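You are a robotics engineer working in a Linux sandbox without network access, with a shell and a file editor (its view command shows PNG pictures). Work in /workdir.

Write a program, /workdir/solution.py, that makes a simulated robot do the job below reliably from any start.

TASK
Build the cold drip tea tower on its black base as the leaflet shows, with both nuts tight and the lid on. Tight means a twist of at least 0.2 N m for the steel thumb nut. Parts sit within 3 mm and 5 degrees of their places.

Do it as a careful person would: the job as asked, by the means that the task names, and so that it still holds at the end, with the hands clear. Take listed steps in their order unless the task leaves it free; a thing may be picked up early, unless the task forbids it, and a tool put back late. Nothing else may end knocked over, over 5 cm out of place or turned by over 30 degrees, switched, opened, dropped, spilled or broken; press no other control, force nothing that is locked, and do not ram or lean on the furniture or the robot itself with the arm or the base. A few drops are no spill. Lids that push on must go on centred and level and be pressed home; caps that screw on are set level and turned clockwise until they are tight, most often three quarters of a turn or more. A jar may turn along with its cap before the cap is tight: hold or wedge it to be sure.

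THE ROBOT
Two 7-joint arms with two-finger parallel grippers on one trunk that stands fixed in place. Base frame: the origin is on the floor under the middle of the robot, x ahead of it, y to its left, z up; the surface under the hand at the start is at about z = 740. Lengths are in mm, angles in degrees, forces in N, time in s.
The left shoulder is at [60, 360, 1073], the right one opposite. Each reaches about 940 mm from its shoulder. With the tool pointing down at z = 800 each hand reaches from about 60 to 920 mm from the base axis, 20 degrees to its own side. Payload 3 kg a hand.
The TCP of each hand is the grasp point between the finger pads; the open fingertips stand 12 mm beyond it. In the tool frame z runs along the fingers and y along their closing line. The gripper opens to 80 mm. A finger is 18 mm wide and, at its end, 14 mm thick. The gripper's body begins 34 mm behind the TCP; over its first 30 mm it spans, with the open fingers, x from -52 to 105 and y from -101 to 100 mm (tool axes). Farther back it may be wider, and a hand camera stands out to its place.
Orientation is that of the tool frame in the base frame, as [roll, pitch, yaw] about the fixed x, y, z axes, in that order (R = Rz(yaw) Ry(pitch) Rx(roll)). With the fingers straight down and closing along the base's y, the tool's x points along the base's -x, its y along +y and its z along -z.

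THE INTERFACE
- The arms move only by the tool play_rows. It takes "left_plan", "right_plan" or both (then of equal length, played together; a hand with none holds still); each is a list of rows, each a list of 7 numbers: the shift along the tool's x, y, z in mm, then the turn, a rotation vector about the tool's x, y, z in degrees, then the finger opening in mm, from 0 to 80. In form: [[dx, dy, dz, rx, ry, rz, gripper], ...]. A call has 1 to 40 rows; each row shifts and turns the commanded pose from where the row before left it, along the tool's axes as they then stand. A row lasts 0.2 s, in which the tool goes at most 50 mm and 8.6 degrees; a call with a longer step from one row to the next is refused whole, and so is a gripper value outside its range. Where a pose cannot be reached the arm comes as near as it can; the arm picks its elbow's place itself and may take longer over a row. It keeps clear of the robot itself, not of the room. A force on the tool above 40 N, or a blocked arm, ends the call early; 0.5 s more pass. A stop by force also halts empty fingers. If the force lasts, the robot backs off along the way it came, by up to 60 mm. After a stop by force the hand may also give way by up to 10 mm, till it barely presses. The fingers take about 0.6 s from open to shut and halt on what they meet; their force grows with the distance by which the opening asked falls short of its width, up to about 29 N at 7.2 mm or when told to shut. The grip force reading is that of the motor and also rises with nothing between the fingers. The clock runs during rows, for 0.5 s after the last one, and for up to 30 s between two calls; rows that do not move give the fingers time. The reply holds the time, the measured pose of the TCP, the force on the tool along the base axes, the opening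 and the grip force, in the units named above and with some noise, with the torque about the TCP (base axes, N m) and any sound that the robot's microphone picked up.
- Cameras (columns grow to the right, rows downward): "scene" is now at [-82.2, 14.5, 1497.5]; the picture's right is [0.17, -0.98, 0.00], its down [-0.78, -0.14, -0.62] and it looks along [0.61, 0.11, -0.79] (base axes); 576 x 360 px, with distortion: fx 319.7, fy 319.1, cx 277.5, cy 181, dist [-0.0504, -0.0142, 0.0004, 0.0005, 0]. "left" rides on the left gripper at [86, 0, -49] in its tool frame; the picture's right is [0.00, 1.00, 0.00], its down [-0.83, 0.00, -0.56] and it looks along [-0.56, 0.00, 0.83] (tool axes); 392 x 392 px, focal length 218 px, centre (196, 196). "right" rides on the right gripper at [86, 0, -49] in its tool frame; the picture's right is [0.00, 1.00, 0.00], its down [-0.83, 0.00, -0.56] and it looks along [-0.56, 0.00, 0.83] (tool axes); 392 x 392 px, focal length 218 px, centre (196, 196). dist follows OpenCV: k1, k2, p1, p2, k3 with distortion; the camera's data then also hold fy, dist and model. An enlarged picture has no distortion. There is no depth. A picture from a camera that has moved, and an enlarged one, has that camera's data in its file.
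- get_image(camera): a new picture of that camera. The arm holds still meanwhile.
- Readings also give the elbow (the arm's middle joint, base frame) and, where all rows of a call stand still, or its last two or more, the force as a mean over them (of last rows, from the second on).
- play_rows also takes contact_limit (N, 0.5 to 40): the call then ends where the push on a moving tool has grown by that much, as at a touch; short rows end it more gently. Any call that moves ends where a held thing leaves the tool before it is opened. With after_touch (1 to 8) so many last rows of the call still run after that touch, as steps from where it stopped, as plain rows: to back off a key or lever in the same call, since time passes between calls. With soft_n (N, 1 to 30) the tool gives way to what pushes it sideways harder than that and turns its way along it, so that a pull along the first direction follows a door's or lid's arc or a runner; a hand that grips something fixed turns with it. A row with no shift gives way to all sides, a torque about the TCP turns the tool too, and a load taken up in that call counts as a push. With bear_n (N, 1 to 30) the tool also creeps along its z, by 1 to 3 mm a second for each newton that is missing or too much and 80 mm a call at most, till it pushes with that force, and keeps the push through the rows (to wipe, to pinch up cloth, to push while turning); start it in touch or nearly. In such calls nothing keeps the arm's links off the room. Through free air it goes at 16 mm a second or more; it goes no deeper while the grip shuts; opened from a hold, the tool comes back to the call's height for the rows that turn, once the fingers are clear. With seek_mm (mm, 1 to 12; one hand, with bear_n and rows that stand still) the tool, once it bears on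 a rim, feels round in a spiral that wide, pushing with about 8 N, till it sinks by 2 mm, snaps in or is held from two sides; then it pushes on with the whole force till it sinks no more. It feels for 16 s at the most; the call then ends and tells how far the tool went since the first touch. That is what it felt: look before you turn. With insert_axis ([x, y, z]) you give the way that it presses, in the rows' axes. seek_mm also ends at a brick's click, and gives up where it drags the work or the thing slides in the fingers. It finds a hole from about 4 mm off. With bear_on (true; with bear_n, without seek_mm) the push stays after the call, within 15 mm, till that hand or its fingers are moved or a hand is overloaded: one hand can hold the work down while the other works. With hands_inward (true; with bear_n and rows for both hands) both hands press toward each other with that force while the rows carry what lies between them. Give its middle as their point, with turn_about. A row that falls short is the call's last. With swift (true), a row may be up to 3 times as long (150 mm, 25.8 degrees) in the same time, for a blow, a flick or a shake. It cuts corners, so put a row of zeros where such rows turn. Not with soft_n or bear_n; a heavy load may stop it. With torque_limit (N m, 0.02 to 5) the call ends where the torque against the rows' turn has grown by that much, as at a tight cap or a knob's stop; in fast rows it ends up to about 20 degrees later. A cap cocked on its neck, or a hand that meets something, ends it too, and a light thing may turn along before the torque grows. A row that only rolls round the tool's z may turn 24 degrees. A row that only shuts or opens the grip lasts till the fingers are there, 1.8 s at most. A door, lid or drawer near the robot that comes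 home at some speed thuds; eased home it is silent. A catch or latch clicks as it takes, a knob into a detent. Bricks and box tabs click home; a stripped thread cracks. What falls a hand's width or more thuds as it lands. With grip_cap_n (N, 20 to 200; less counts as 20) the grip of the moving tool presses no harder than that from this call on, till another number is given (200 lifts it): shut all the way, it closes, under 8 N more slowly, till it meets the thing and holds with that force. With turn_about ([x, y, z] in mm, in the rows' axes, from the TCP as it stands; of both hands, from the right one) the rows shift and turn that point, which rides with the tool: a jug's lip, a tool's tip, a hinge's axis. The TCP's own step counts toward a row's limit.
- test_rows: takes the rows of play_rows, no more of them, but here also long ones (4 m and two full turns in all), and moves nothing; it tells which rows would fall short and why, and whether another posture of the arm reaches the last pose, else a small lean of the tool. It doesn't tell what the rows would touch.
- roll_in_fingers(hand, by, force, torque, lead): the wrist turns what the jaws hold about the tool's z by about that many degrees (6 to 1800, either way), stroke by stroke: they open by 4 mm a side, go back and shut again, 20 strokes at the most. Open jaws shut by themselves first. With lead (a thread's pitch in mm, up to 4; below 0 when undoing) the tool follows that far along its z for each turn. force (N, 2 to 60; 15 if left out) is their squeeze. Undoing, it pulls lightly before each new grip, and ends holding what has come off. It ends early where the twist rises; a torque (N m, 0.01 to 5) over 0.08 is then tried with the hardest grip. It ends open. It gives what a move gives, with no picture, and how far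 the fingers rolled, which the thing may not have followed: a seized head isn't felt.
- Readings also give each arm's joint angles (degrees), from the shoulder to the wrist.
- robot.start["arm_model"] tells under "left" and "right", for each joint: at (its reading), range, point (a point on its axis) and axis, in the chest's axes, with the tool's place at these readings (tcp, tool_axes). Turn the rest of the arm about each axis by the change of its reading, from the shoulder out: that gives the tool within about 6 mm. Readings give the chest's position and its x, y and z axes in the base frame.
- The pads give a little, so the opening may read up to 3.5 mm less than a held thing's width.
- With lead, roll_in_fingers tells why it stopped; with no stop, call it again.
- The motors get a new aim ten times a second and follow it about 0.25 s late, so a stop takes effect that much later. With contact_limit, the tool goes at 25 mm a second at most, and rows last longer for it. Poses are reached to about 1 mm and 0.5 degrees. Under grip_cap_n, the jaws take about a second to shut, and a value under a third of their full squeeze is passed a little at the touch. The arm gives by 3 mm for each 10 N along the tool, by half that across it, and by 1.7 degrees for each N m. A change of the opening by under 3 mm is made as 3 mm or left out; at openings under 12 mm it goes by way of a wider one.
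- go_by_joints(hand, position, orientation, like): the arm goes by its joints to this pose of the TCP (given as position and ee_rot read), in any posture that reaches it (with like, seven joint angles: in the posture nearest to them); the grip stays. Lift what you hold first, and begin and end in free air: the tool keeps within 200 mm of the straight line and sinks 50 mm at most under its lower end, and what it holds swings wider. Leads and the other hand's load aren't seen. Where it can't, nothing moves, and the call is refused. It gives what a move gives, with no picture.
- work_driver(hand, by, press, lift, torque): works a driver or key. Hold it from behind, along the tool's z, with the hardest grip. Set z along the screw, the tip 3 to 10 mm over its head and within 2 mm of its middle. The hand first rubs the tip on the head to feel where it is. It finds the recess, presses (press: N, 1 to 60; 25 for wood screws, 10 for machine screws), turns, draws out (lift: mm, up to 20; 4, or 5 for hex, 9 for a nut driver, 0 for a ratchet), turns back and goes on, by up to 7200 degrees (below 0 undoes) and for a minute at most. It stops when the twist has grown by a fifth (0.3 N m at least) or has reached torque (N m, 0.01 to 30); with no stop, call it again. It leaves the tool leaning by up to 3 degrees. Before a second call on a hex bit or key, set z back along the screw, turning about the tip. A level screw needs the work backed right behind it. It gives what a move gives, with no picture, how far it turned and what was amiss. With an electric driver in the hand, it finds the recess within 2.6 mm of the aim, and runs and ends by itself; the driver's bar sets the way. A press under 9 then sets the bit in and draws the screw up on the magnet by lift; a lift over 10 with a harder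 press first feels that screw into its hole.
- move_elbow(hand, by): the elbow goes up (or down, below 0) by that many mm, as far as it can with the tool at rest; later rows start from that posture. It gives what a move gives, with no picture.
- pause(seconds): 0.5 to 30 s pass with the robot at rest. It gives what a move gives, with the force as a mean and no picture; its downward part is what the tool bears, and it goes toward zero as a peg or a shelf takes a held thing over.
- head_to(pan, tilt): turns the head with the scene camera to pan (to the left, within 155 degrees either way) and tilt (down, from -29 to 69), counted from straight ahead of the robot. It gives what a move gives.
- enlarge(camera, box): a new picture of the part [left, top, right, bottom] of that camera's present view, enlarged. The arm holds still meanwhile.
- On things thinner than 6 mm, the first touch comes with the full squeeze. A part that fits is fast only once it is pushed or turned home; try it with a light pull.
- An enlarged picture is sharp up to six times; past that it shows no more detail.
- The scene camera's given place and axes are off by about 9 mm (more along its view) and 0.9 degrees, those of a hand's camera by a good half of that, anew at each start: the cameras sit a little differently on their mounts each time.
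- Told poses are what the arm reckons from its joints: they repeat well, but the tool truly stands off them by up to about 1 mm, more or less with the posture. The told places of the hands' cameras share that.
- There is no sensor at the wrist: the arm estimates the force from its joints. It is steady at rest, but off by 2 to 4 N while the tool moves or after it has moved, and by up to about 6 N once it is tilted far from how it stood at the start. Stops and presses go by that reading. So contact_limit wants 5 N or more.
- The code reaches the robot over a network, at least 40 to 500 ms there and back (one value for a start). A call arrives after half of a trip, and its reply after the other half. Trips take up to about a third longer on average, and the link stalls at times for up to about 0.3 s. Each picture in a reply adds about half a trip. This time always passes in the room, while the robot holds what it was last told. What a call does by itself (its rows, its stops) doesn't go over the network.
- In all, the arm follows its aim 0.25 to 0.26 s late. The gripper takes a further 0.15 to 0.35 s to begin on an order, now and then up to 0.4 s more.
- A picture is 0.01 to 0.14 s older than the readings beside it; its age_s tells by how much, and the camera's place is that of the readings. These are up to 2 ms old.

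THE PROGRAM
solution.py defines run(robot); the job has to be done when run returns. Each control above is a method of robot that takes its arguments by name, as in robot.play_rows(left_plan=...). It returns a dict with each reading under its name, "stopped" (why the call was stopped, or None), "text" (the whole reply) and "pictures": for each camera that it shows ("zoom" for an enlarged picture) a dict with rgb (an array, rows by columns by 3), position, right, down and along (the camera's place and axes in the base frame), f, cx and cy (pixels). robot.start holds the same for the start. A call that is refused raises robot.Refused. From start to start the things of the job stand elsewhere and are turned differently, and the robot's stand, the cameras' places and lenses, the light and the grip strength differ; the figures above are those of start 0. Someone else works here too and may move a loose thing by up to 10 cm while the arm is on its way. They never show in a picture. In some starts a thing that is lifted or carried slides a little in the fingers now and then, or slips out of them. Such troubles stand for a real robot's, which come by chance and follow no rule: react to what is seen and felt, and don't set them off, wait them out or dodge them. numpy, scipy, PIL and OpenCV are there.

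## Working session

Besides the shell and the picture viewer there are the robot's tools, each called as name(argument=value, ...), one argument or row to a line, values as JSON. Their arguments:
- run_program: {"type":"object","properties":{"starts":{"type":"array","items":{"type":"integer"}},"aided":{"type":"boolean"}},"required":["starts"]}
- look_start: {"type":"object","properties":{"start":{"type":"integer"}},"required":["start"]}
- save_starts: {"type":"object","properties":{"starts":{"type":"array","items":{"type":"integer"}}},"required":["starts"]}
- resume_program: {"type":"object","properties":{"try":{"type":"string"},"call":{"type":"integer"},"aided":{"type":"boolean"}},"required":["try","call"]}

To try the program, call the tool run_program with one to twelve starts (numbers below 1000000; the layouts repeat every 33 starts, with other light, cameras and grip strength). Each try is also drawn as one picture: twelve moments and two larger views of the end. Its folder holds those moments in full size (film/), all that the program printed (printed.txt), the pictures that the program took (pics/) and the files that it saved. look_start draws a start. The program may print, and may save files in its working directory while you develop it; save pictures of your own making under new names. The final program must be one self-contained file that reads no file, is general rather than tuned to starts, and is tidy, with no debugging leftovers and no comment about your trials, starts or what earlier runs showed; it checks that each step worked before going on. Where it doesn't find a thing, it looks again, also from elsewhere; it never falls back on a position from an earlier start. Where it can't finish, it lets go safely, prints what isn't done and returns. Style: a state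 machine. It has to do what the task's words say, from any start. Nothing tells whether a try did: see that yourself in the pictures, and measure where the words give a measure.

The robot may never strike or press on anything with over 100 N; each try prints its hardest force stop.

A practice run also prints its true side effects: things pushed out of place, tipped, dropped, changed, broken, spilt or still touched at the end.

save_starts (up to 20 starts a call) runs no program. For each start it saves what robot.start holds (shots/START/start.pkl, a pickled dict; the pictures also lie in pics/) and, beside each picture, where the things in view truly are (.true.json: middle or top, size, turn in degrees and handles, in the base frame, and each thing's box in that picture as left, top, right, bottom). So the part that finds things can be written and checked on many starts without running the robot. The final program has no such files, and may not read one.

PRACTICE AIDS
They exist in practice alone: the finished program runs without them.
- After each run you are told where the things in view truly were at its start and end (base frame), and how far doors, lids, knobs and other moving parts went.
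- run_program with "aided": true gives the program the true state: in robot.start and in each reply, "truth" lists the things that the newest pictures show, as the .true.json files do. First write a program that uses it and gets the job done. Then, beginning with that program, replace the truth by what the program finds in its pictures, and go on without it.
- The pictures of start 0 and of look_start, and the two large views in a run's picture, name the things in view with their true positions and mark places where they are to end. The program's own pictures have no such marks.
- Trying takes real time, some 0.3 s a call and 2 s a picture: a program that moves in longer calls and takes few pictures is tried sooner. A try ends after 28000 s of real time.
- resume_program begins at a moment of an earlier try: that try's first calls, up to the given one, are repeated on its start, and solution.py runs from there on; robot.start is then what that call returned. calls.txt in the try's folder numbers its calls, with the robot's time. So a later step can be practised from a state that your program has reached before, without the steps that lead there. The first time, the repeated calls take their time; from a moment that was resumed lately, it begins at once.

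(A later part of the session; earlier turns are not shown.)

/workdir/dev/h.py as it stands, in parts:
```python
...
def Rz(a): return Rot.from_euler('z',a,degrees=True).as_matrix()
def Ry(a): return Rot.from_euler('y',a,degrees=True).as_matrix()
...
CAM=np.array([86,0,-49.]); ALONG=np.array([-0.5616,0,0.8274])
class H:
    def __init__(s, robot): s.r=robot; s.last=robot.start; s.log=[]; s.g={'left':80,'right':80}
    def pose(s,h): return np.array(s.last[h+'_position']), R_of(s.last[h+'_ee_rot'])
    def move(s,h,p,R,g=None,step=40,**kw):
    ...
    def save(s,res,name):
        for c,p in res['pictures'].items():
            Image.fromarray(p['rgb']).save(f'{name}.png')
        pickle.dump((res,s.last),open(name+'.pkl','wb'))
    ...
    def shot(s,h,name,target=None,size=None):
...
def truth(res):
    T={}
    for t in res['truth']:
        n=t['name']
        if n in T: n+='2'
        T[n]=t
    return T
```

run_program(
  starts=[0],
  aided=true,
)

```text
start 0: the program ran to its end; ended at 61 s after 54 calls; force stops 1, the hardest at 60 N; side effects: none; picture: runs/005_start0/film.png
truly, at the start (base frame, mm): tea tower base middle [459.0, 181.0, 852.0], turned 8.0 degrees; amber tea flask middle [665.0, 319.0, 773.0], turned 128.0 degrees; green leaf glass middle [815.0, 232.0, 778.0], turned 8.0 degrees; blue water glass middle [275.0, 245.0, 786.0], turned -36.0 degrees; dark lower shelf middle [627.0, 156.0, 747.0], turned 96.0 degrees; pale upper shelf middle [800.0, -11.0, 747.0], turned -167.0 degrees; leaf sieve middle [295.0, 127.0, 769.0], turned -129.0 degrees; wooden tower lid middle [513.0, -10.0, 756.0], turned 109.0 degrees; steel thumb nut middle [717.0, 172.0, 748.0], turned -129.0 degrees; steel thumb nut middle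 [432.0, 52.0, 748.0], turned 73.0 degrees; tea tower leaflet middle [681.0, 489.0, 873.0], turned 3.0 degrees
truly, at the end (base frame, mm): tea tower base middle [459.0, 181.0, 852.0], turned 8.0 degrees; amber tea flask middle [665.0, 319.0, 773.0], turned 128.0 degrees; green leaf glass middle [815.0, 232.0, 778.0], turned 8.0 degrees; blue water glass middle [275.0, 245.0, 786.0], turned -36.0 degrees; dark lower shelf middle [627.0, 156.0, 747.0], turned 96.0 degrees; pale upper shelf middle [800.0, -11.0, 747.0], turned -167.0 degrees; leaf sieve middle [295.0, 127.0, 769.0], turned -129.0 degrees; wooden tower lid middle [513.0, -10.0, 756.0], turned 109.0 degrees; steel thumb nut middle [717.0, 172.0, 748.0], turned -129.0 degrees; steel thumb nut middle [432.0, 52.0, 748.0], turned 73.0 degrees
0.8, 101.4, 21.7, 22.4, -32.1] None []
39.8 right [613.4 147.7 881.8] [605.2, 156.4, 931.9] [179.2, 35.4, -120.3] F [0.1, 2.2, 1.4] M [-0.1, 0.04, 0.21] w 80.0 0.0 [36.1, 34.7, 9.7, 102.4, 28.5, 10.8, -44.0] stopped in row 5 (right hand): the force on the tool passed its limit at 60 N (the readings are from after the stop); the commanded pose is now the measured one ['stops so far: 1, the hardest at 60 N', 'stopped in row 5 (right hand): the force on the tool passed its limit at 60 N (the readings are from after the stop); the commanded pose is now the measured one']
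42.8 right [ 733.4   90.7 1050. ] [731.4, 92.2, 1052.1] [-179.7, 34.8, -119.8] F [0.0, 2.0, -0.2] M [-0.09, 0.09, 0.19] w 80.0 0.0 [28.5, 35.2, 5.1, 81.5, 22.7, 34.1, -43.8] None ['stops so far: 1, the hardest at 60 N']
44.8 right [763.4  60.7 886.8] [764.3, 58.7, 886.6] [-179.6, 35.0, -119.9] F [-0.1, 0.9, -0.7] M [0.02, -0.03, 0.17] w 80.0 0.1 [23.3, 51.1, 9.2, 78.9, 28.6, 22.7, -56.6] None ['stops so far: 1, the hardest at 60 N']
48.7 right [ 600.    0. 1050.] [600.0, 0.7, 1050.5] [-179.9, 0.3, 179.8] F [0.3, 0.6, 0.0] M [0.04, 0.07, 0.0] w 80.0 0.0 [54.0, 19.8, -23.1, 96.8, 8.1, 64.9, 28.9] None ['stops so far: 1, the hardest at 60 N']
51.0 right [627.4 156.  923.6] [622.6, 137.5, 937.1] [179.8, -18.0, -179.9] F [-0.5, 1.8, 1.4] M [-0.07, -0.09, -0.02] w 80.0 0.2 [41.5, 67.7, -11.0, 29.2, 21.0, 98.0, 36.2] None ['right hand out of reach, approached as far as the arm can: row 6 (row 6: the arm is stretched; short by 24.0 mm and 2.0 degrees)', 'stops so far: 1, the hardest at 60 N']
53.5 right [800.4 -11.  923.6] [628.0, 130.7, 936.8] [179.8, -18.0, -179.9] F [-1.1, 1.5, -0.5] M [-0.05, -0.06, -0.06] w 80.0 0.1 [40.4, 70.4, -11.2, 24.3, 21.2, 100.3, 36.2] None ['right hand out of reach, approached as far as the arm can: row 1 (row 1: the arm is stretched; short by 29.0 mm and 0.0 degrees)', 'stops so far: 1, the hardest at 60 N']
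57.6 right [ 500.  -60. 1100.] [499.9, -61.3, 1100.7] [-179.9, 0.0, 179.9] F [-1.0, 1.6, 0.9] M [0.0, -0.05, -0.05] w 80.0 0.2 [61.7, -4.3, -26.8, 118.6, -2.2, 65.3, 36.0] None ['stops so far: 1, the hardest at 60 N']
60.2 right [ 501.9  181.  1093.3] [501.5, 168.0, 1092.5] [-179.8, -32.2, 179.8] F [-0.1, 1.7, 1.5] M [0.04, 0.16, -0.06] w 80.0 0.0 [43.6, 56.7, -3.7, 27.6, 26.9, 118.8, 49.3] None ['right hand out of reach, approached as far as the arm can: row 7 (row 7: the arm is stretched; short by 13.0 mm and 2.0 degrees)', 'stops so far: 1, the hardest at 60 N']
```

```bash
cd /workdir; cat > dev/mont.py <<'EOF'
import sys
from PIL import Image, ImageDraw
def mont(files,out,cols=4,size=392):
    rows=(len(files)+cols-1)//cols
    W=Image.new('RGB',(cols*size,rows*size))
    for k,f in enumerate(files):
        im=Image.open(f).convert('RGB'); s=size/max(im.size); im=im.resize((int(im.width*s),int(im.height*s)),Image.LANCZOS)
        ImageDraw.Draw(im).text((3,3),f.split('/')[-1],fill=(255,255,0))
        W.paste(im,((k%cols)*size,(k//cols)*size))
    W.save(out)
if __name__=='__main__':
    mont(sys.argv[4:],sys.argv[1],int(sys.argv[2]),int(sys.argv[3]))
EOF
cd runs/005_start0; python3 ../../dev/mont.py ../../v/m.png 4 420 base_side.png post1_top.png post1_mid.png post_foot.png ring.png nut_side.png blue_side.png sieve_side.png lid_side.png flask_side.png green_side.png dark_top.png pale_top.png base_top.png post-1_top.png nut_side_full.png
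```

```text
(no output)
```

View /workdir/v/m.png

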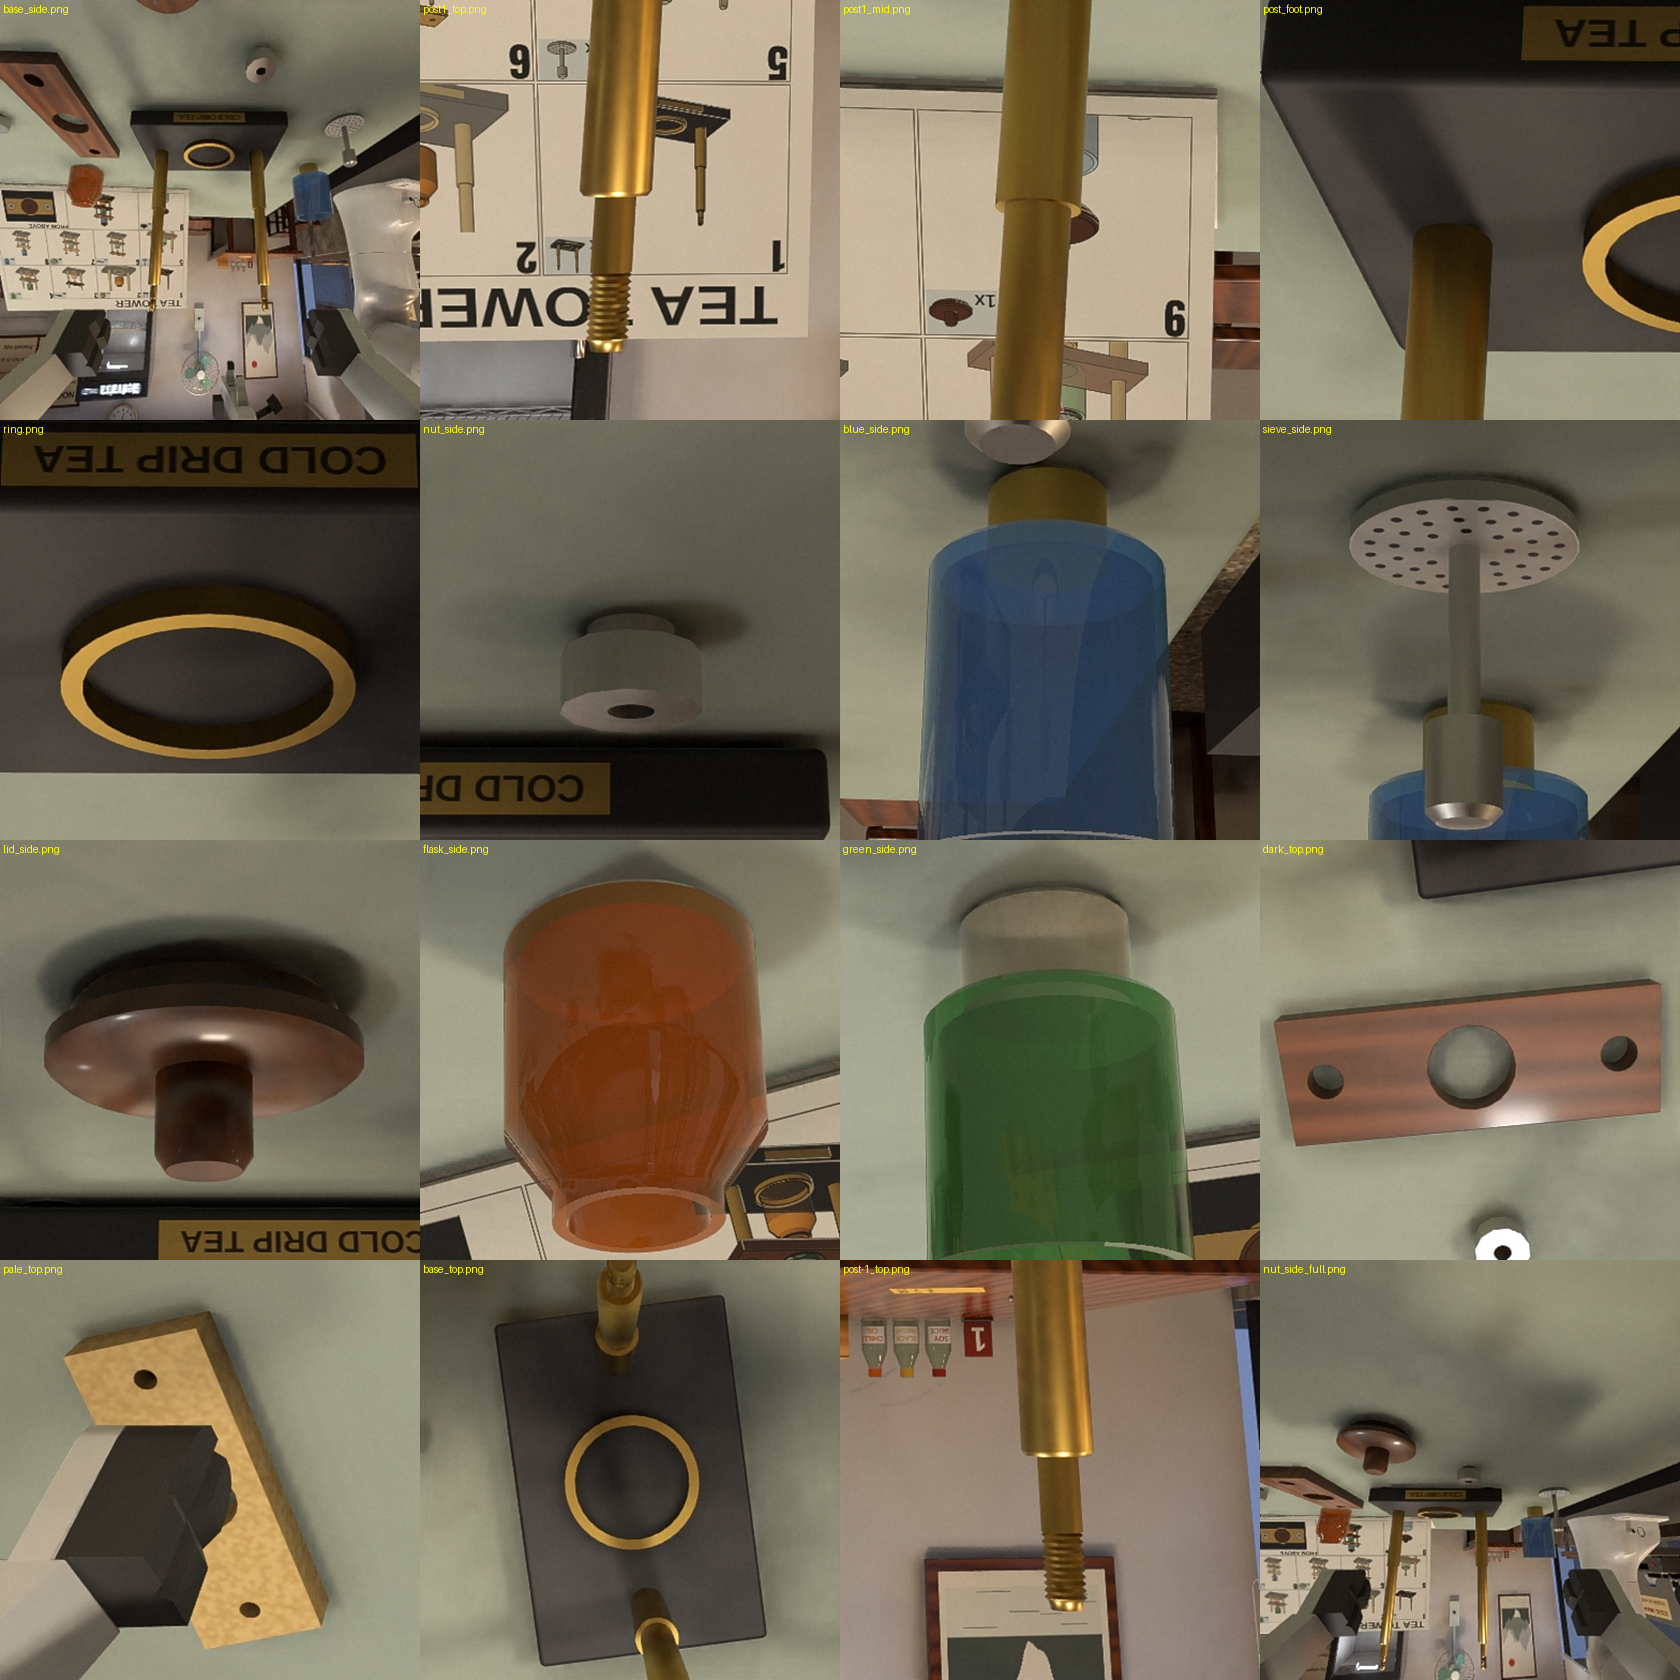

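```bash
cd /workdir; cat > dev/e2.py <<'EOF'
def run(robot):
    h=H(robot)
    h.move('left',[480,200,1200.],D)
    h.move('right',[450,-200,1150],D)
    # right camera looks horizontally along +y at the left hand
    R=Rz(90)@Ry(-56)@D
    h.move('right',np.array([480,-200,1260])-R@CAM,R)
    for k,(yaw,g) in enumerate(((0,80),(90,80),(90,30),(-90,0),(45,56))):
        h.move('left',[480,200,1200.],Rz(yaw)@D,g=g)
        h.last=robot.pause(seconds=1)
        h.shot('right',f'hand{k}',[480,200,1270],260)
        h.shot('right',f'fing{k}',[480,200,1215],130)
        h.shot('left',f'own{k}')
        h.save(robot.enlarge(camera='left',box=[0,196,196,392]),f'ownl{k}')
        h.save(robot.enlarge(camera='left',box=[196,196,392,392]),f'ownr{k}')
    print(robot.test_rows(left_plan=[[-500,0,0,0,0,0,80]]))
    print(robot.test_rows(left_plan=[[-50,0,0,0,0,0,80]]))
EOF
cat dev/h.py dev/e2.py > solution.py
```

```text
(no output)
```

run_program(
  starts=[0],
)

```text
start 0: the program ran to its end; ended at 55 s after 50 calls; force stops 0; side effects: none; picture: runs/006_start0/film.png
truly, at the start (base frame, mm): tea tower base middle [459.0, 181.0, 852.0], turned 8.0 degrees; amber tea flask middle [665.0, 319.0, 773.0], turned 128.0 degrees; green leaf glass middle [815.0, 232.0, 778.0], turned 8.0 degrees; blue water glass middle [275.0, 245.0, 786.0], turned -36.0 degrees; dark lower shelf middle [627.0, 156.0, 747.0], turned 96.0 degrees; pale upper shelf middle [800.0, -11.0, 747.0], turned -167.0 degrees; leaf sieve middle [295.0, 127.0, 769.0], turned -129.0 degrees; wooden tower lid middle [513.0, -10.0, 756.0], turned 109.0 degrees; steel thumb nut middle [717.0, 172.0, 748.0], turned -129.0 degrees; steel thumb nut middle [432.0, 52.0, 748.0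], turned 73.0 degrees; tea tower leaflet middle [681.0, 489.0, 873.0], turned 3.0 degrees
truly, at the end (base frame, mm): tea tower base middle [459.0, 181.0, 852.0], turned 8.0 degrees; amber tea flask middle [665.0, 319.0, 773.0], turned 128.0 degrees; green leaf glass middle [815.0, 232.0, 778.0], turned 8.0 degrees; blue water glass middle [275.0, 245.0, 786.0], turned -36.0 degrees; dark lower shelf middle [627.0, 156.0, 747.0], turned 96.0 degrees; pale upper shelf middle [800.0, -11.0, 747.0], turned -167.0 degrees; leaf sieve middle [295.0, 127.0, 769.0], turned -129.0 degrees; wooden tower lid middle [513.0, -10.0, 756.0], turned 109.0 degrees; steel thumb nut middle [717.0, 172.0, 748.0], turned -129.0 degrees; steel thumb nut middle [432.0, 52.0, 748.0], turned 73.0 degrees
1.9 left [ 480.  200. 1200.] [479.9, 199.6, 1200.8] [179.8, 0.0, -180.0] F [-1.4, 1.3, -1.1] M [-0.21, -0.15, 0.04] w 80.0 0.0 [2.0, -21.0, 16.0, 120.7, 5.6, 79.7, 16.0] None []
3.9 right [ 450. -200. 1150.] [449.5, -200.1, 1150.2] [179.9, 0.0, 180.0] F [-1.1, 1.6, 0.8] M [-0.1, -0.09, -0.03] w 80.0 0.0 [23.9, -24.9, -1.4, 132.5, -0.5, 72.3, 22.7] None []
7.8 right [ 480.  -111.3 1303.9] [480.2, -110.6, 1303.8] [-179.6, 56.1, -89.6] F [1.0, 1.0, 0.6] M [-0.07, 0.26, 0.3] w 80.0 0.0 [65.8, -33.8, -38.9, 125.1, 33.4, 57.5, -75.6] None []
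8.8 left [ 480.  200. 1200.] [480.0, 200.2, 1200.1] [-180.0, 0.0, 180.0] F [-2.5, -0.2, 0.0] M [-0.06, -0.18, 0.09] w 80.0 0.1 [1.9, -21.0, 15.9, 120.8, 5.7, 79.5, 15.8] None []
18.0 left [ 480.  200. 1200.] [480.1, 200.0, 1199.5] [179.9, 0.1, -89.8] F [-1.6, 0.1, 1.1] M [-0.15, -0.15, 0.1] w 80.0 0.1 [-11.7, -22.9, 27.2, 120.6, 10.3, 80.3, 101.9] None []
25.4 left [ 480.  200. 1200.] [480.0, 200.0, 1200.3] [179.9, 0.1, -90.1] F [-1.7, 0.2, 0.7] M [-0.2, -0.07, 0.1] w 29.6 0.0 [-11.7, -22.9, 27.1, 120.5, 10.3, 80.4, 101.7] None []
37.2 left [ 480.  200. 1200.] [480.0, 199.4, 1200.4] [179.7, 0.4, 90.1] F [-0.8, 0.5, -0.2] M [-0.23, -0.04, -0.03] w 0.0 22.1 [16.4, -20.4, 3.7, 121.2, 1.6, 78.8, -70.3] None []
48.0 left [ 480.  200. 1200.] [480.0, 199.9, 1199.9] [179.9, 0.2, -135.2] F [-0.8, 0.6, 1.1] M [-0.16, 0.04, 0.15] w 56.1 0.1 [-5.1, -21.9, 21.8, 120.8, 7.9, 79.8, 58.7] None []
{'stopped': None, 'text': 'left hand would fall short: row 1 (row 1: the arm is stretched; short by 88.0 mm and 0.0 degrees; no clear posture reaches the last pose from here)', 'left hand would fall short': 'row 1 (row 1: the arm is stretched; short by 88.0 mm and 0.0 degrees; no clear posture reaches the last pose from here)', 'pictures': {}}
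{'stopped': None, 'text': 'every row is in reach', 'every row is in reach': '', 'pictures': {}}
```

```bash
cd /workdir; cat > dev/rect.py <<'EOF'
import pickle,numpy as np,cv2
def load(f):
    res,last=pickle.load(open(f,'rb')); return list(res['pictures'].values())[0],last
def proj(p,X):
    d=X-p['position']; z=d@p['along']
    return np.stack([p['cx']+p['f']*(d@p['right'])/z, p['cy']+p['f']*(d@p['down'])/z],-1)
def rect(p,o,ex,ey,xr,yr,s,grid=10):
    xs=np.arange(xr[0],xr[1],1/s); ys=np.arange(yr[1],yr[0],-1/s)
    X=np.array(o,float)+xs[None,:,None]*np.array(ex)+ys[:,None,None]*np.array(ey)
    uv=proj(p,X).astype(np.float32)-0.5
    im=cv2.remap(p['rgb'][...,::-1].copy(),uv[...,0],uv[...,1],cv2.INTER_CUBIC)
    if grid:
        ov=im.copy()
        for x in range(int(np.ceil(xr[0]/grid))*grid,int(xr[1]),grid):
            u=int(round((x-xr[0])*s)); cv2.line(ov,(u,0),(u,im.shape[0]),(255,255,0),1); cv2.putText(im,str(x),(u+1,10),0,0.33,(0,255,255))
        for y in range(int(np.ceil(yr[0]/grid))*grid,int(yr[1]),grid):
            v=int(round((yr[1]-y)*s)); cv2.line(ov,(0,v),(im.shape[1],v),(255,255,0),1); cv2.putText(im,str(y),(0,v-1),0,0.33,(0,255,255))
        im=cv2.addWeighted(im,0.75,ov,0.25,0)
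    return im
EOF
python3 -c "
import sys; sys.path.insert(0,'dev')
from rect import *
ims=[]
for k in range(4):
    p,l=load(f'runs/006_start0/hand{k}.pkl')
    ims.append(rect(p,[480,200,1200],[1,0,0],[0,0,1],(-130,130),(-30,200),3.3,20))
cv2.imwrite('v/m.png',np.vstack([np.hstack(ims[:2]),np.hstack(ims[2:])]))
"; cd runs/006_start0; python3 ../../dev/mont.py ../../v/m2.png 4 392 own0.png own2.png own3.png own4.png ownl0.png ownr0.png ownl2.png ownr2.png fing0.png fing1.png fing2.png fing3.png
```

```text
(no output)
```

View /workdir/v/m.png

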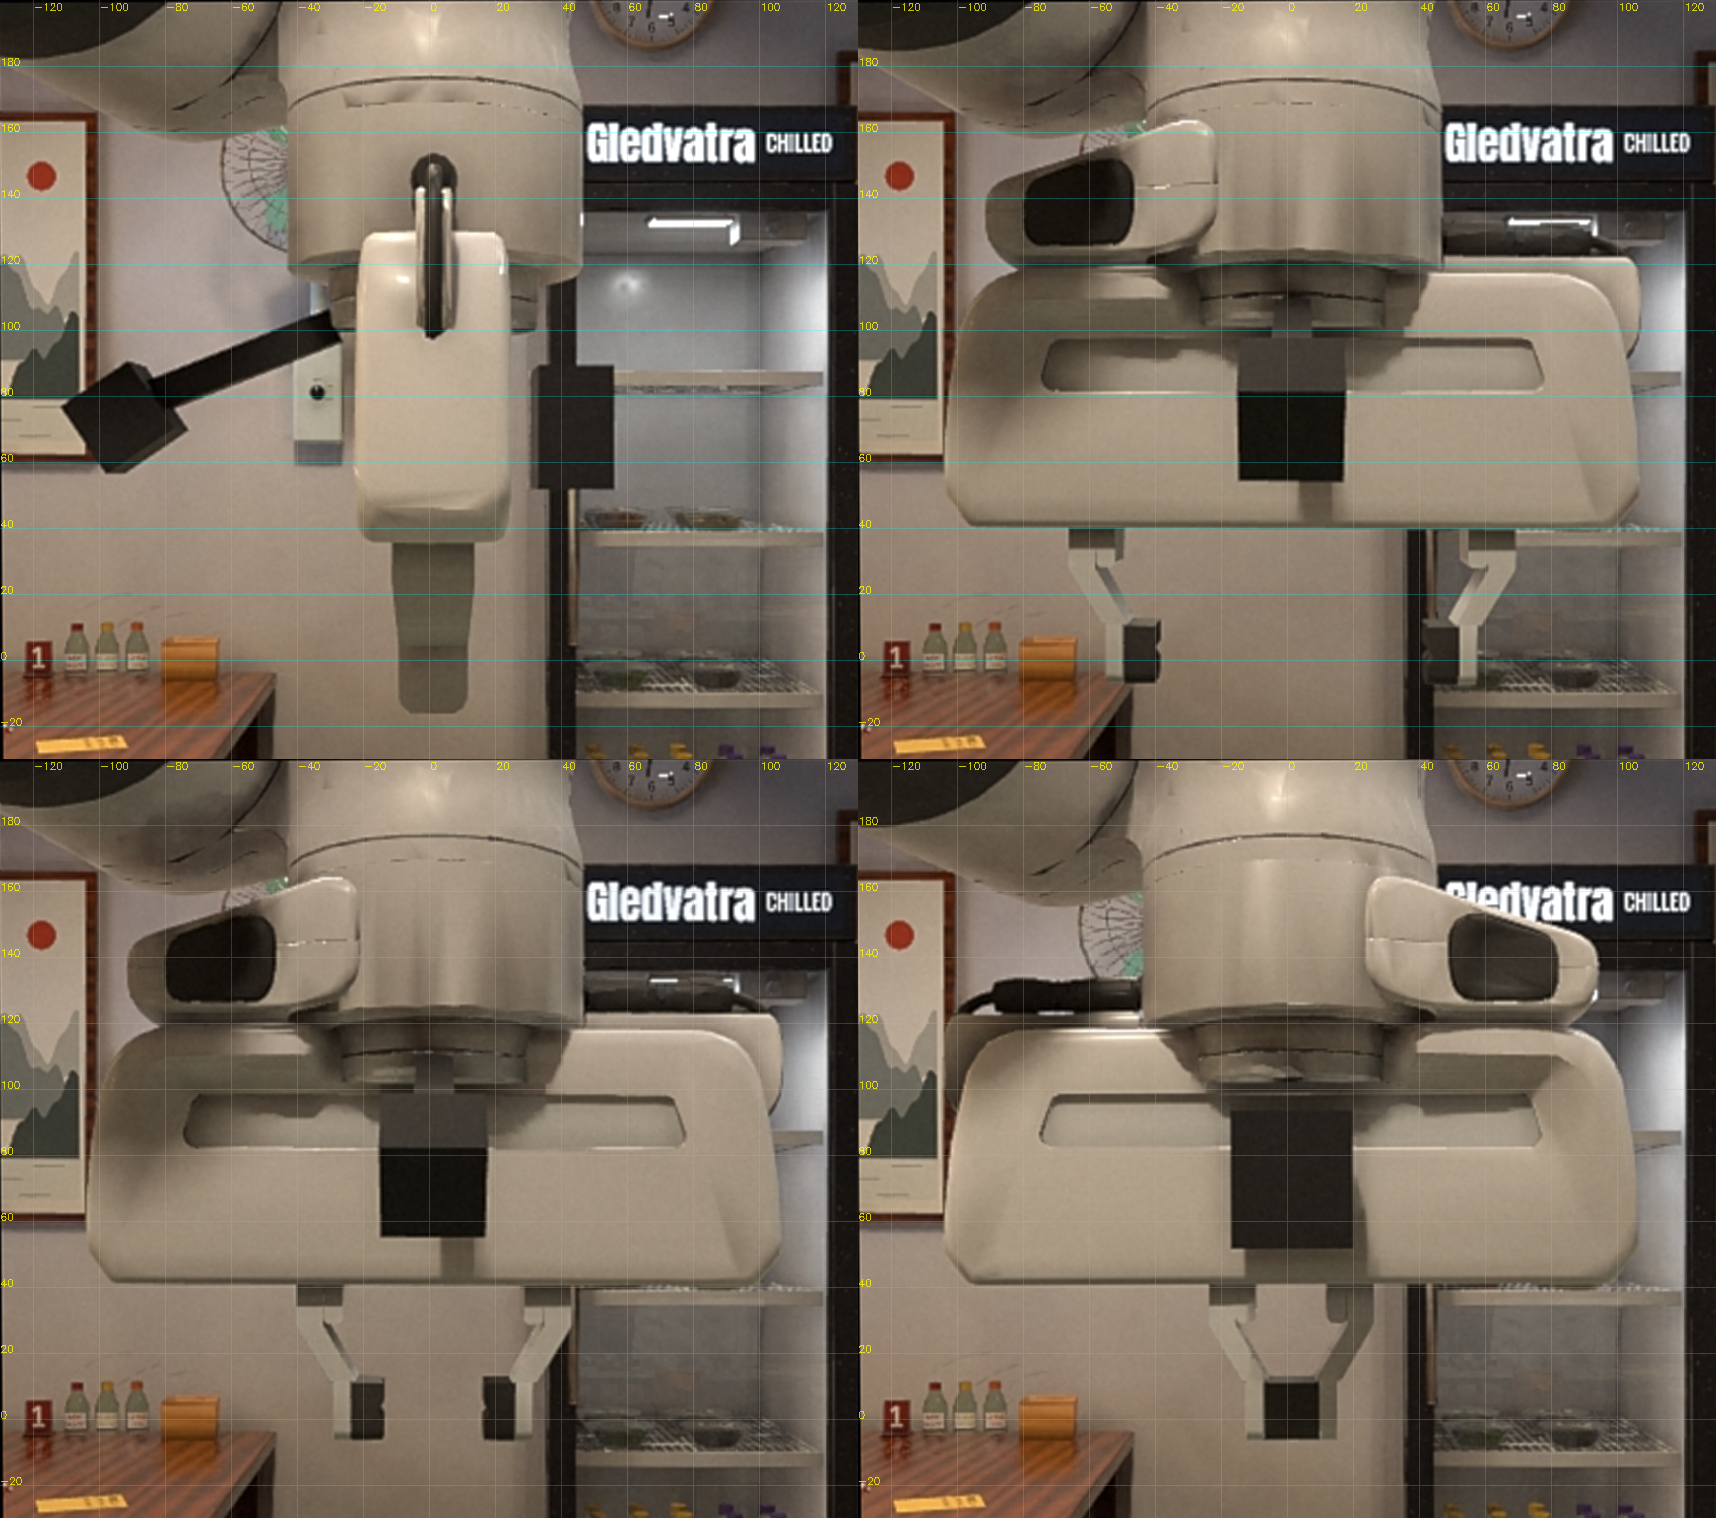

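View /workdir/v/m2.png

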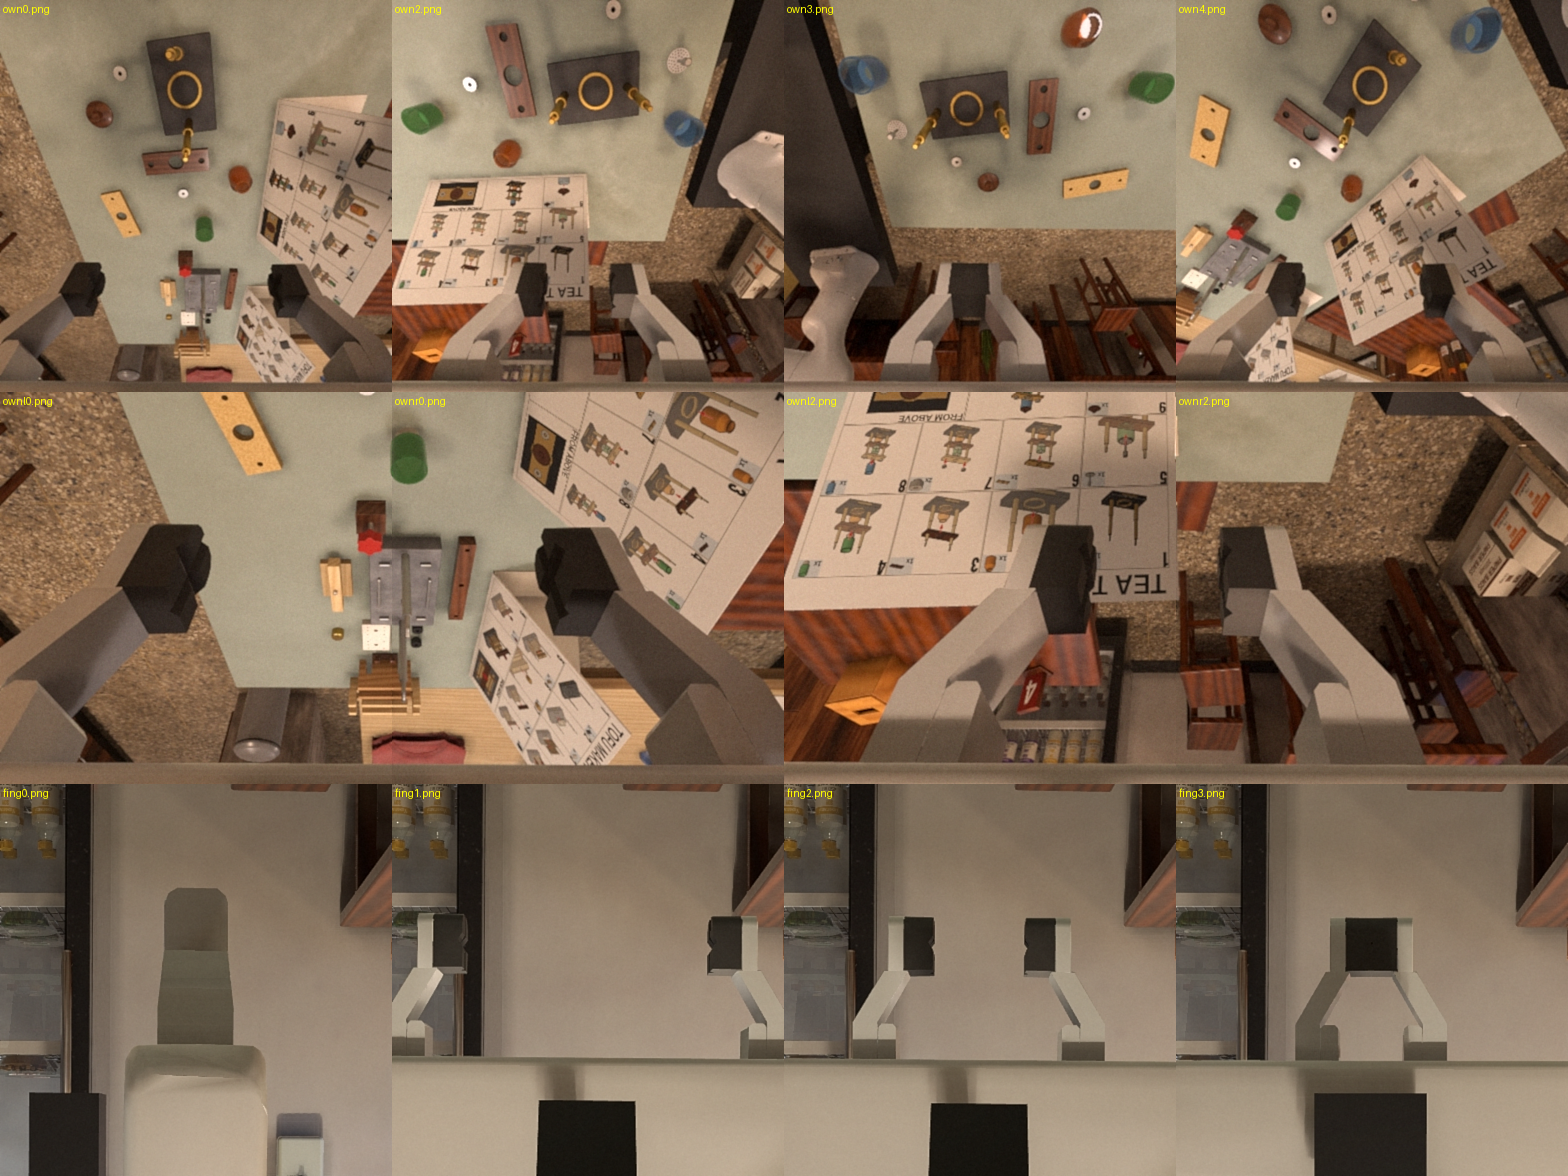

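```bash
cd /workdir
python3 -c "
import sys,glob; sys.path.insert(0,'dev')
from rect import *
from scipy.spatial.transform import Rotation as Rot
for f in sorted(glob.glob('runs/005_start0/*_full.pkl')+glob.glob('runs/006_start0/own?.pkl')+glob.glob('runs/006_start0/hand?.pkl')):
    p,l=load(f); h='left' if 'own' in f else 'right'
    R=Rot.from_euler('xyz',l[h+'_ee_rot'],degrees=True).as_matrix()
    print(f[5:],np.round(R.T@(p['position']-l[h+'_position']),1), np.round(R.T@p['along'],4),np.round(R.T@p['right'],4),l[h+'_position'])
res,l=pickle.load(open('runs/006_start0/own0.pkl','rb')); print(res.keys()); print(l.keys())
"
```

```text
005_start0/base_top_full.pkl [ 86.4   0.8 -49.5] [-0.5613  0.0027  0.8276] [ 0.0027  1.     -0.0013] [501.5, 168.0, 1092.5]
005_start0/blue_side_full.pkl [ 85.9   0.3 -48.9] [-0.5637  0.0032  0.8261] [ 0.0013  1.     -0.003 ] [294.8, 102.7, 887.5]
005_start0/dark_top_full.pkl [ 86.4   0.9 -49.4] [-0.5625  0.0014  0.8267] [ 1.3e-03  1.0e+00 -8.0e-04] [622.6, 137.5, 937.1]
005_start0/flask_side_full.pkl [ 85.    1.3 -49.2] [-0.5616 -0.0027  0.8274] [0.002  1.     0.0047] [605.2, 156.4, 931.9]
005_start0/green_side_full.pkl [ 84.9   0.5 -49. ] [-0.5621  0.0009  0.8271] [ 3.e-04  1.e+00 -9.e-04] [764.3, 58.7, 886.6]
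005_start0/lid_side_full.pkl [ 84.9   0.8 -48.8] [-0.5629 -0.0026  0.8265] [-4.000e-04  9.999e-01  2.700e-03] [533.3, -153.4, 856.5]
005_start0/nut_side_full.pkl [ 85.6   0.2 -48.6] [-0.5632  0.0036  0.8263] [ 0.0012  1.     -0.0037] [452.3, -90.7, 850.6]
005_start0/pale_top_full.pkl [ 86.1   0.5 -48.9] [-5.618e-01  6.000e-04  8.273e-01] [1.2e-03 1.0e+00 2.0e-04] [628.0, 130.7, 936.8]
005_start0/post-1_mid_full.pkl [ 85.3   0.6 -48.6] [-5.637e-01  3.000e-04  8.260e-01] [-2.e-04  1.e+00 -7.e-04] [485.9, -8.4, 951.1]
005_start0/post-1_top_full.pkl [ 85.3   0.7 -48.6] [-5.637e-01  4.000e-04  8.260e-01] [-2.e-04  1.e+00 -7.e-04] [485.9, -8.4, 951.1]
005_start0/post1_mid_full.pkl [ 85.3   0.7 -48.6] [-5.636e-01  3.000e-04  8.261e-01] [-3.e-04  1.e+00 -8.e-04] [485.9, -8.4, 951.1]
005_start0/post1_top_full.pkl [ 85.3   0.7 -48.6] [-5.637e-01  3.000e-04  8.260e-01] [-2.e-04  1.e+00 -7.e-04] [485.9, -8.4, 951.1]
005_start0/post_foot_full.pkl [ 85.3   0.7 -48.6] [-5.636e-01  3.000e-04  8.261e-01] [-2.e-04  1.e+00 -7.e-04] [485.9, -8.4, 951.1]
005_start0/ring_full.pkl [ 85.3   0.7 -48.6] [-5.636e-01  3.000e-04  8.261e-01] [-2.e-04  1.e+00 -7.e-04] [485.9, -8.4, 951.1]
005_start0/sieve_side_full.pkl [ 85.1   0.4 -48.9] [-5.616e-01  1.000e-04  8.274e-01] [-2.e-04  1.e+00 -3.e-04] [315.4, -16.4, 870.8]
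006_start0/hand0.pkl [ 85.5   0.  -48.6] [-5.634e-01  1.000e-04  8.262e-01] [-2.e-04  1.e+00 -2.e-04] [480.2, -110.6, 1303.8]
006_start0/hand1.pkl [ 85.5   0.  -48.6] [-5.634e-01  2.000e-04  8.262e-01] [-2.e-04  1.e+00 -2.e-04] [480.2, -110.6, 1303.8]
006_start0/hand2.pkl [ 85.5   0.  -48.6] [-5.634e-01  1.000e-04  8.262e-01] [-2.e-04  1.e+00 -2.e-04] [480.2, -110.6, 1303.8]
006_start0/hand3.pkl [ 85.5   0.  -48.6] [-5.634e-01  2.000e-04  8.262e-01] [-2.e-04  1.e+00 -2.e-04] [480.2, -110.6, 1303.8]
006_start0/hand4.pkl [ 85.5   0.  -48.6] [-5.634e-01  2.000e-04  8.262e-01] [-2.e-04  1.e+00 -2.e-04] [480.2, -110.6, 1303.8]
006_start0/own0.pkl [ 85.5  -0.8 -49.8] [-0.5615  0.0013  0.8275] [ 1.e-03  1.e+00 -8.e-04] [480.0, 200.2, 1200.1]
006_start0/own1.pkl [ 86.7  -0.4 -49.4] [-0.5631  0.0013  0.8264] [ 1.1e-03  1.0e+00 -9.0e-04] [480.0, 200.0, 1199.6]
006_start0/own2.pkl [ 86.8  -0.2 -49.7] [-0.563   0.001   0.8265] [ 1.1e-03  1.0e+00 -5.0e-04] [480.0, 200.0, 1200.3]
006_start0/own3.pkl [ 85.4   0.2 -49.4] [-0.5613 -0.0012  0.8276] [-3.0e-04  1.0e+00  1.1e-03] [480.1, 199.6, 1200.4]
006_start0/own4.pkl [ 86.4  -0.9 -49.5] [-0.5627  0.0014  0.8267] [ 3.0e-04  1.0e+00 -1.5e-03] [479.9, 200.3, 1199.9]
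dict_keys(['stopped', 'text', 'taken', 'pictures'])
dict_keys(['stopped', 'text', 't', 'left_position', 'left_ee_rot', 'left_wrist_force', 'left_mean force', 'left_moment', 'left_gripper_width', 'left_gripper_force', 'left_joint angles', 'left_elbow', 'right_position', 'right_ee_rot', 'right_wrist_force', 'right_mean force', 'right_moment', 'right_gripper_width', 'right_gripper_force', 'right_joint angles', 'right_elbow', 'chest position', 'chest axes', 'head pan, tilt', 'pictures'])
```

```bash
cd /workdir; cat >> dev/h.py <<'EOF'
def zoom(s,h,name,target,size):
    p,R=s.pose(h); c=p+R@CAM; al=R@ALONG; ri=R[:,1]; dn=np.cross(al,ri)
    d=np.array(target)-c; z=d@al
    u=196+218.3*(d@ri)/z; v=196+218.3*(d@dn)/z
    r=min(196,max(33,size/2*218.3/z))
    u=np.clip(u,r,392-r); v=np.clip(v,r,392-r)
    s.save(s.r.enlarge(camera=h,box=[int(u-r),int(v-r),int(u-r)+int(2*r),int(v-r)+int(2*r)]),name)
def rest(s,h,t=0.6):
    s.last=s.r.pause(seconds=t)
H.zoom=zoom; H.rest=rest
EOF
cat > dev/e3.py <<'EOF'
def run(robot):
    h=H(robot)
    T=truth(robot.start)
    C=lambda n: np.array(T[n]['centre'])
    b=C('tea tower base'); ring=np.array([b[0],b[1],762])
    park={'left':[330,520,1150.],'right':[330,-520,1150.]}
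    h.move('left',park['left'],D)
    for hand,sg in (('right',1),('left',-1)):
        k=0
        for yaw,tilt,off,z in ((0,0,60,1020),(0,0,-80,1020),(0,0,60,1200),(45,0,0,1020),(90,0,60,1020),(90,25,120,1020),(135,0,0,1020),(90,-20,-60,1030),(0,20,100,1020),(-45,0,0,1020),(-90,0,0,1020),(-90,0,80,1150),(-45,25,60,1020),(0,0,0,1020)):
            R=Rz(sg*yaw)@Ry(-tilt)@D
            p=np.array([b[0],b[1],z])-Rz(sg*yaw)@np.array([off,0,0])
            h.move(hand,p,R); h.rest(hand)
            h.zoom(hand,f'{hand}{k}_ring',ring,100)
            h.zoom(hand,f'{hand}{k}_base',ring+[0,0,80],300)
            k+=1
        for n,nm,size in (('dark lower shelf','dark',180),('pale upper shelf','pale',180),('amber tea flask','flask',90),('green leaf glass','green',90),('blue water glass','blue',110),('leaf sieve','sieve',70),('wooden tower lid','lid',70),('steel thumb nut','nut',40),('steel thumb nut2','nut2',40)):
            c=C(n)
            if (hand=='left')!=(c[1]>100): continue
            for j,(dx,z) in enumerate(((60,1030),(-60,1030))):
                h.move(hand,[min(c[0]-dx,760),c[1],z],D); h.rest(hand)
                h.zoom(hand,f'{hand}_{nm}{j}',c,size)
        h.move(hand,park[hand],D)
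EOF
cat dev/h.py dev/e3.py > solution.py
```

```text
(no output)
```

run_program(
  starts=[1],
  aided=true,
)

```text
start 1: the program ran to its end; ended at 190 s after 169 calls; force stops 0; side effects: none; picture: runs/007_start1/film.png
truly, at the start (base frame, mm): tea tower base middle [550.0, 49.0, 852.0], turned -3.0 degrees; amber tea flask middle [794.0, 163.0, 773.0], turned -74.0 degrees; green leaf glass middle [926.0, 177.0, 778.0], turned -168.0 degrees; blue water glass middle [393.0, 46.0, 786.0], turned -19.0 degrees; dark lower shelf middle [693.0, 81.0, 747.0], turned 89.0 degrees; pale upper shelf middle [798.0, 1.0, 747.0], turned 102.0 degrees; leaf sieve middle [401.0, -183.0, 769.0], turned -70.0 degrees; wooden tower lid middle [461.0, 170.0, 756.0], turned 129.0 degrees; steel thumb nut middle [585.0, 180.0, 748.0], turned 160.0 degrees; steel thumb nut middle [721.0, -62.0, 748.0], turned -105.0 degrees; tea tower leaflet middle [756.0, 346.0, 873.0], turned 5.0 degrees
truly, at the end (base frame, mm): tea tower base middle [550.0, 49.0, 852.0], turned -3.0 degrees; amber tea flask middle [794.0, 163.0, 773.0], turned -74.0 degrees; green leaf glass middle [926.0, 177.0, 778.0], turned -168.0 degrees; blue water glass middle [393.0, 46.0, 786.0], turned -19.0 degrees; dark lower shelf middle [693.0, 81.0, 747.0], turned 89.0 degrees; pale upper shelf middle [798.0, 1.0, 747.0], turned 102.0 degrees; leaf sieve middle [401.0, -183.0, 769.0], turned -70.0 degrees; wooden tower lid middle [461.0, 170.0, 756.0], turned 129.0 degrees; steel thumb nut middle [585.0, 180.0, 748.0], turned 160.0 degrees; steel thumb nut middle [721.0, -62.0, 748.0], turned -105.0 degrees
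.] [549.8, 49.0, 1020.8] [-180.0, 0.2, -134.7] F [-1.5, 0.4, 0.0] M [-0.04, -0.31, -0.08] w 80.1 0.1 [15.1, 8.8, 18.0, 115.6, -3.4, 56.1, 80.1] None []
148.4 left [ 550.   49. 1020.] [550.0, 48.3, 1019.6] [179.9, -0.1, -89.9] F [0.6, 0.6, 1.0] M [0.08, -0.08, -0.07] w 80.1 0.0 [59.1, 9.6, -27.8, 115.5, 5.5, 56.2, 118.7] None []
151.8 left [ 550.  -31. 1150.] [549.6, -30.8, 1150.7] [179.9, 0.0, -89.9] F [-0.5, 0.1, -0.2] M [0.0, -0.14, -0.03] w 80.1 0.0 [84.9, 18.6, -54.3, 90.9, 15.4, 78.5, 119.0] None []
156.0 left [ 507.6    6.6 1020. ] [507.6, 6.8, 1019.8] [-179.7, 25.1, -135.3] F [-1.4, -0.1, 0.4] M [0.2, -0.23, 0.1] w 80.1 0.1 [95.4, 11.3, -52.8, 119.6, -20.0, 54.0, 99.8] None []
160.2 left [ 550.   49. 1020.] [550.3, 48.5, 1020.1] [179.7, -0.1, 179.7] F [0.3, 0.4, 0.5] M [0.09, -0.1, 0.05] w 80.1 0.1 [74.2, 11.7, -43.7, 115.2, 9.4, 56.8, 25.6] None []
164.0 left [ 734.  163. 1030.] [733.9, 163.6, 1030.4] [-179.8, 0.1, -179.8] F [-2.2, 0.1, 0.7] M [0.07, -0.33, -0.06] w 80.1 0.1 [48.0, 36.6, -42.8, 82.1, 25.5, 71.1, 2.8] None []
167.2 left [ 760.  163. 1030.] [760.7, 161.7, 1030.7] [-179.8, 0.0, 179.9] F [-2.8, 0.3, 0.4] M [0.16, -0.38, -0.04] w 80.1 0.1 [43.0, 42.0, -40.7, 72.4, 27.0, 75.1, 2.7] None []
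170.5 left [ 760.  177. 1030.] [759.9, 177.7, 1030.0] [179.7, -0.1, 179.9] F [-1.1, 1.8, 0.1] M [-0.07, -0.38, -0.21] w 80.1 0.1 [42.7, 41.1, -41.1, 74.1, 26.3, 74.4, 1.6] None []
172.9 left [ 760.  177. 1030.] [760.1, 177.0, 1030.1] [-179.8, -0.1, 179.9] F [-2.7, 1.3, 0.7] M [-0.04, -0.47, -0.17] w 80.1 0.0 [42.5, 41.0, -40.9, 74.3, 26.7, 74.2, 1.5] None []
177.0 left [ 401.  170. 1030.] [400.5, 169.5, 1027.8] [180.0, 0.6, 179.9] F [0.9, -0.4, 0.1] M [0.33, -0.01, -0.12] w 80.1 0.0 [66.6, -30.6, -36.4, 150.3, -21.6, 56.6, 46.3] None []
180.1 left [ 521.  170. 1030.] [520.9, 170.5, 1030.0] [179.7, -0.2, -179.7] F [-0.6, 0.0, 0.2] M [0.04, -0.13, -0.06] w 80.1 0.2 [70.8, -8.1, -47.5, 131.2, -7.5, 54.9, 28.4] None []
182.5 left [ 525.  180. 1030.] [525.2, 180.5, 1029.9] [-179.8, 0.0, 179.9] F [-0.6, -1.6, 1.5] M [0.26, -0.21, -0.11] w 80.1 0.0 [70.1, -8.5, -48.1, 131.5, -7.6, 54.3, 26.6] None []
185.4 left [ 645.  180. 1030.] [645.7, 179.0, 1030.6] [-179.8, -0.2, 179.8] F [-2.0, 1.7, -0.4] M [-0.15, -0.28, -0.08] w 80.1 0.0 [63.3, 20.2, -51.1, 106.7, 18.0, 61.7, 5.0] None []
190.1 left [ 330.  520. 1150.] [330.0, 519.4, 1151.5] [179.8, 0.2, 179.8] F [-0.7, -0.3, 1.4] M [0.25, -0.07, -0.04] w 80.1 0.1 [30.5, -65.6, -39.8, 143.9, -36.0, 94.3, 8.1] None []
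```

```bash
cd /workdir/runs/007_start1; python3 ../../dev/mont.py ../../v/m.png 6 290 right{0,2,5,7}_ring.png right{0,5}_base.png left{1,4}_base.png right_*.png left_*.png
```

```text
(no output)
```

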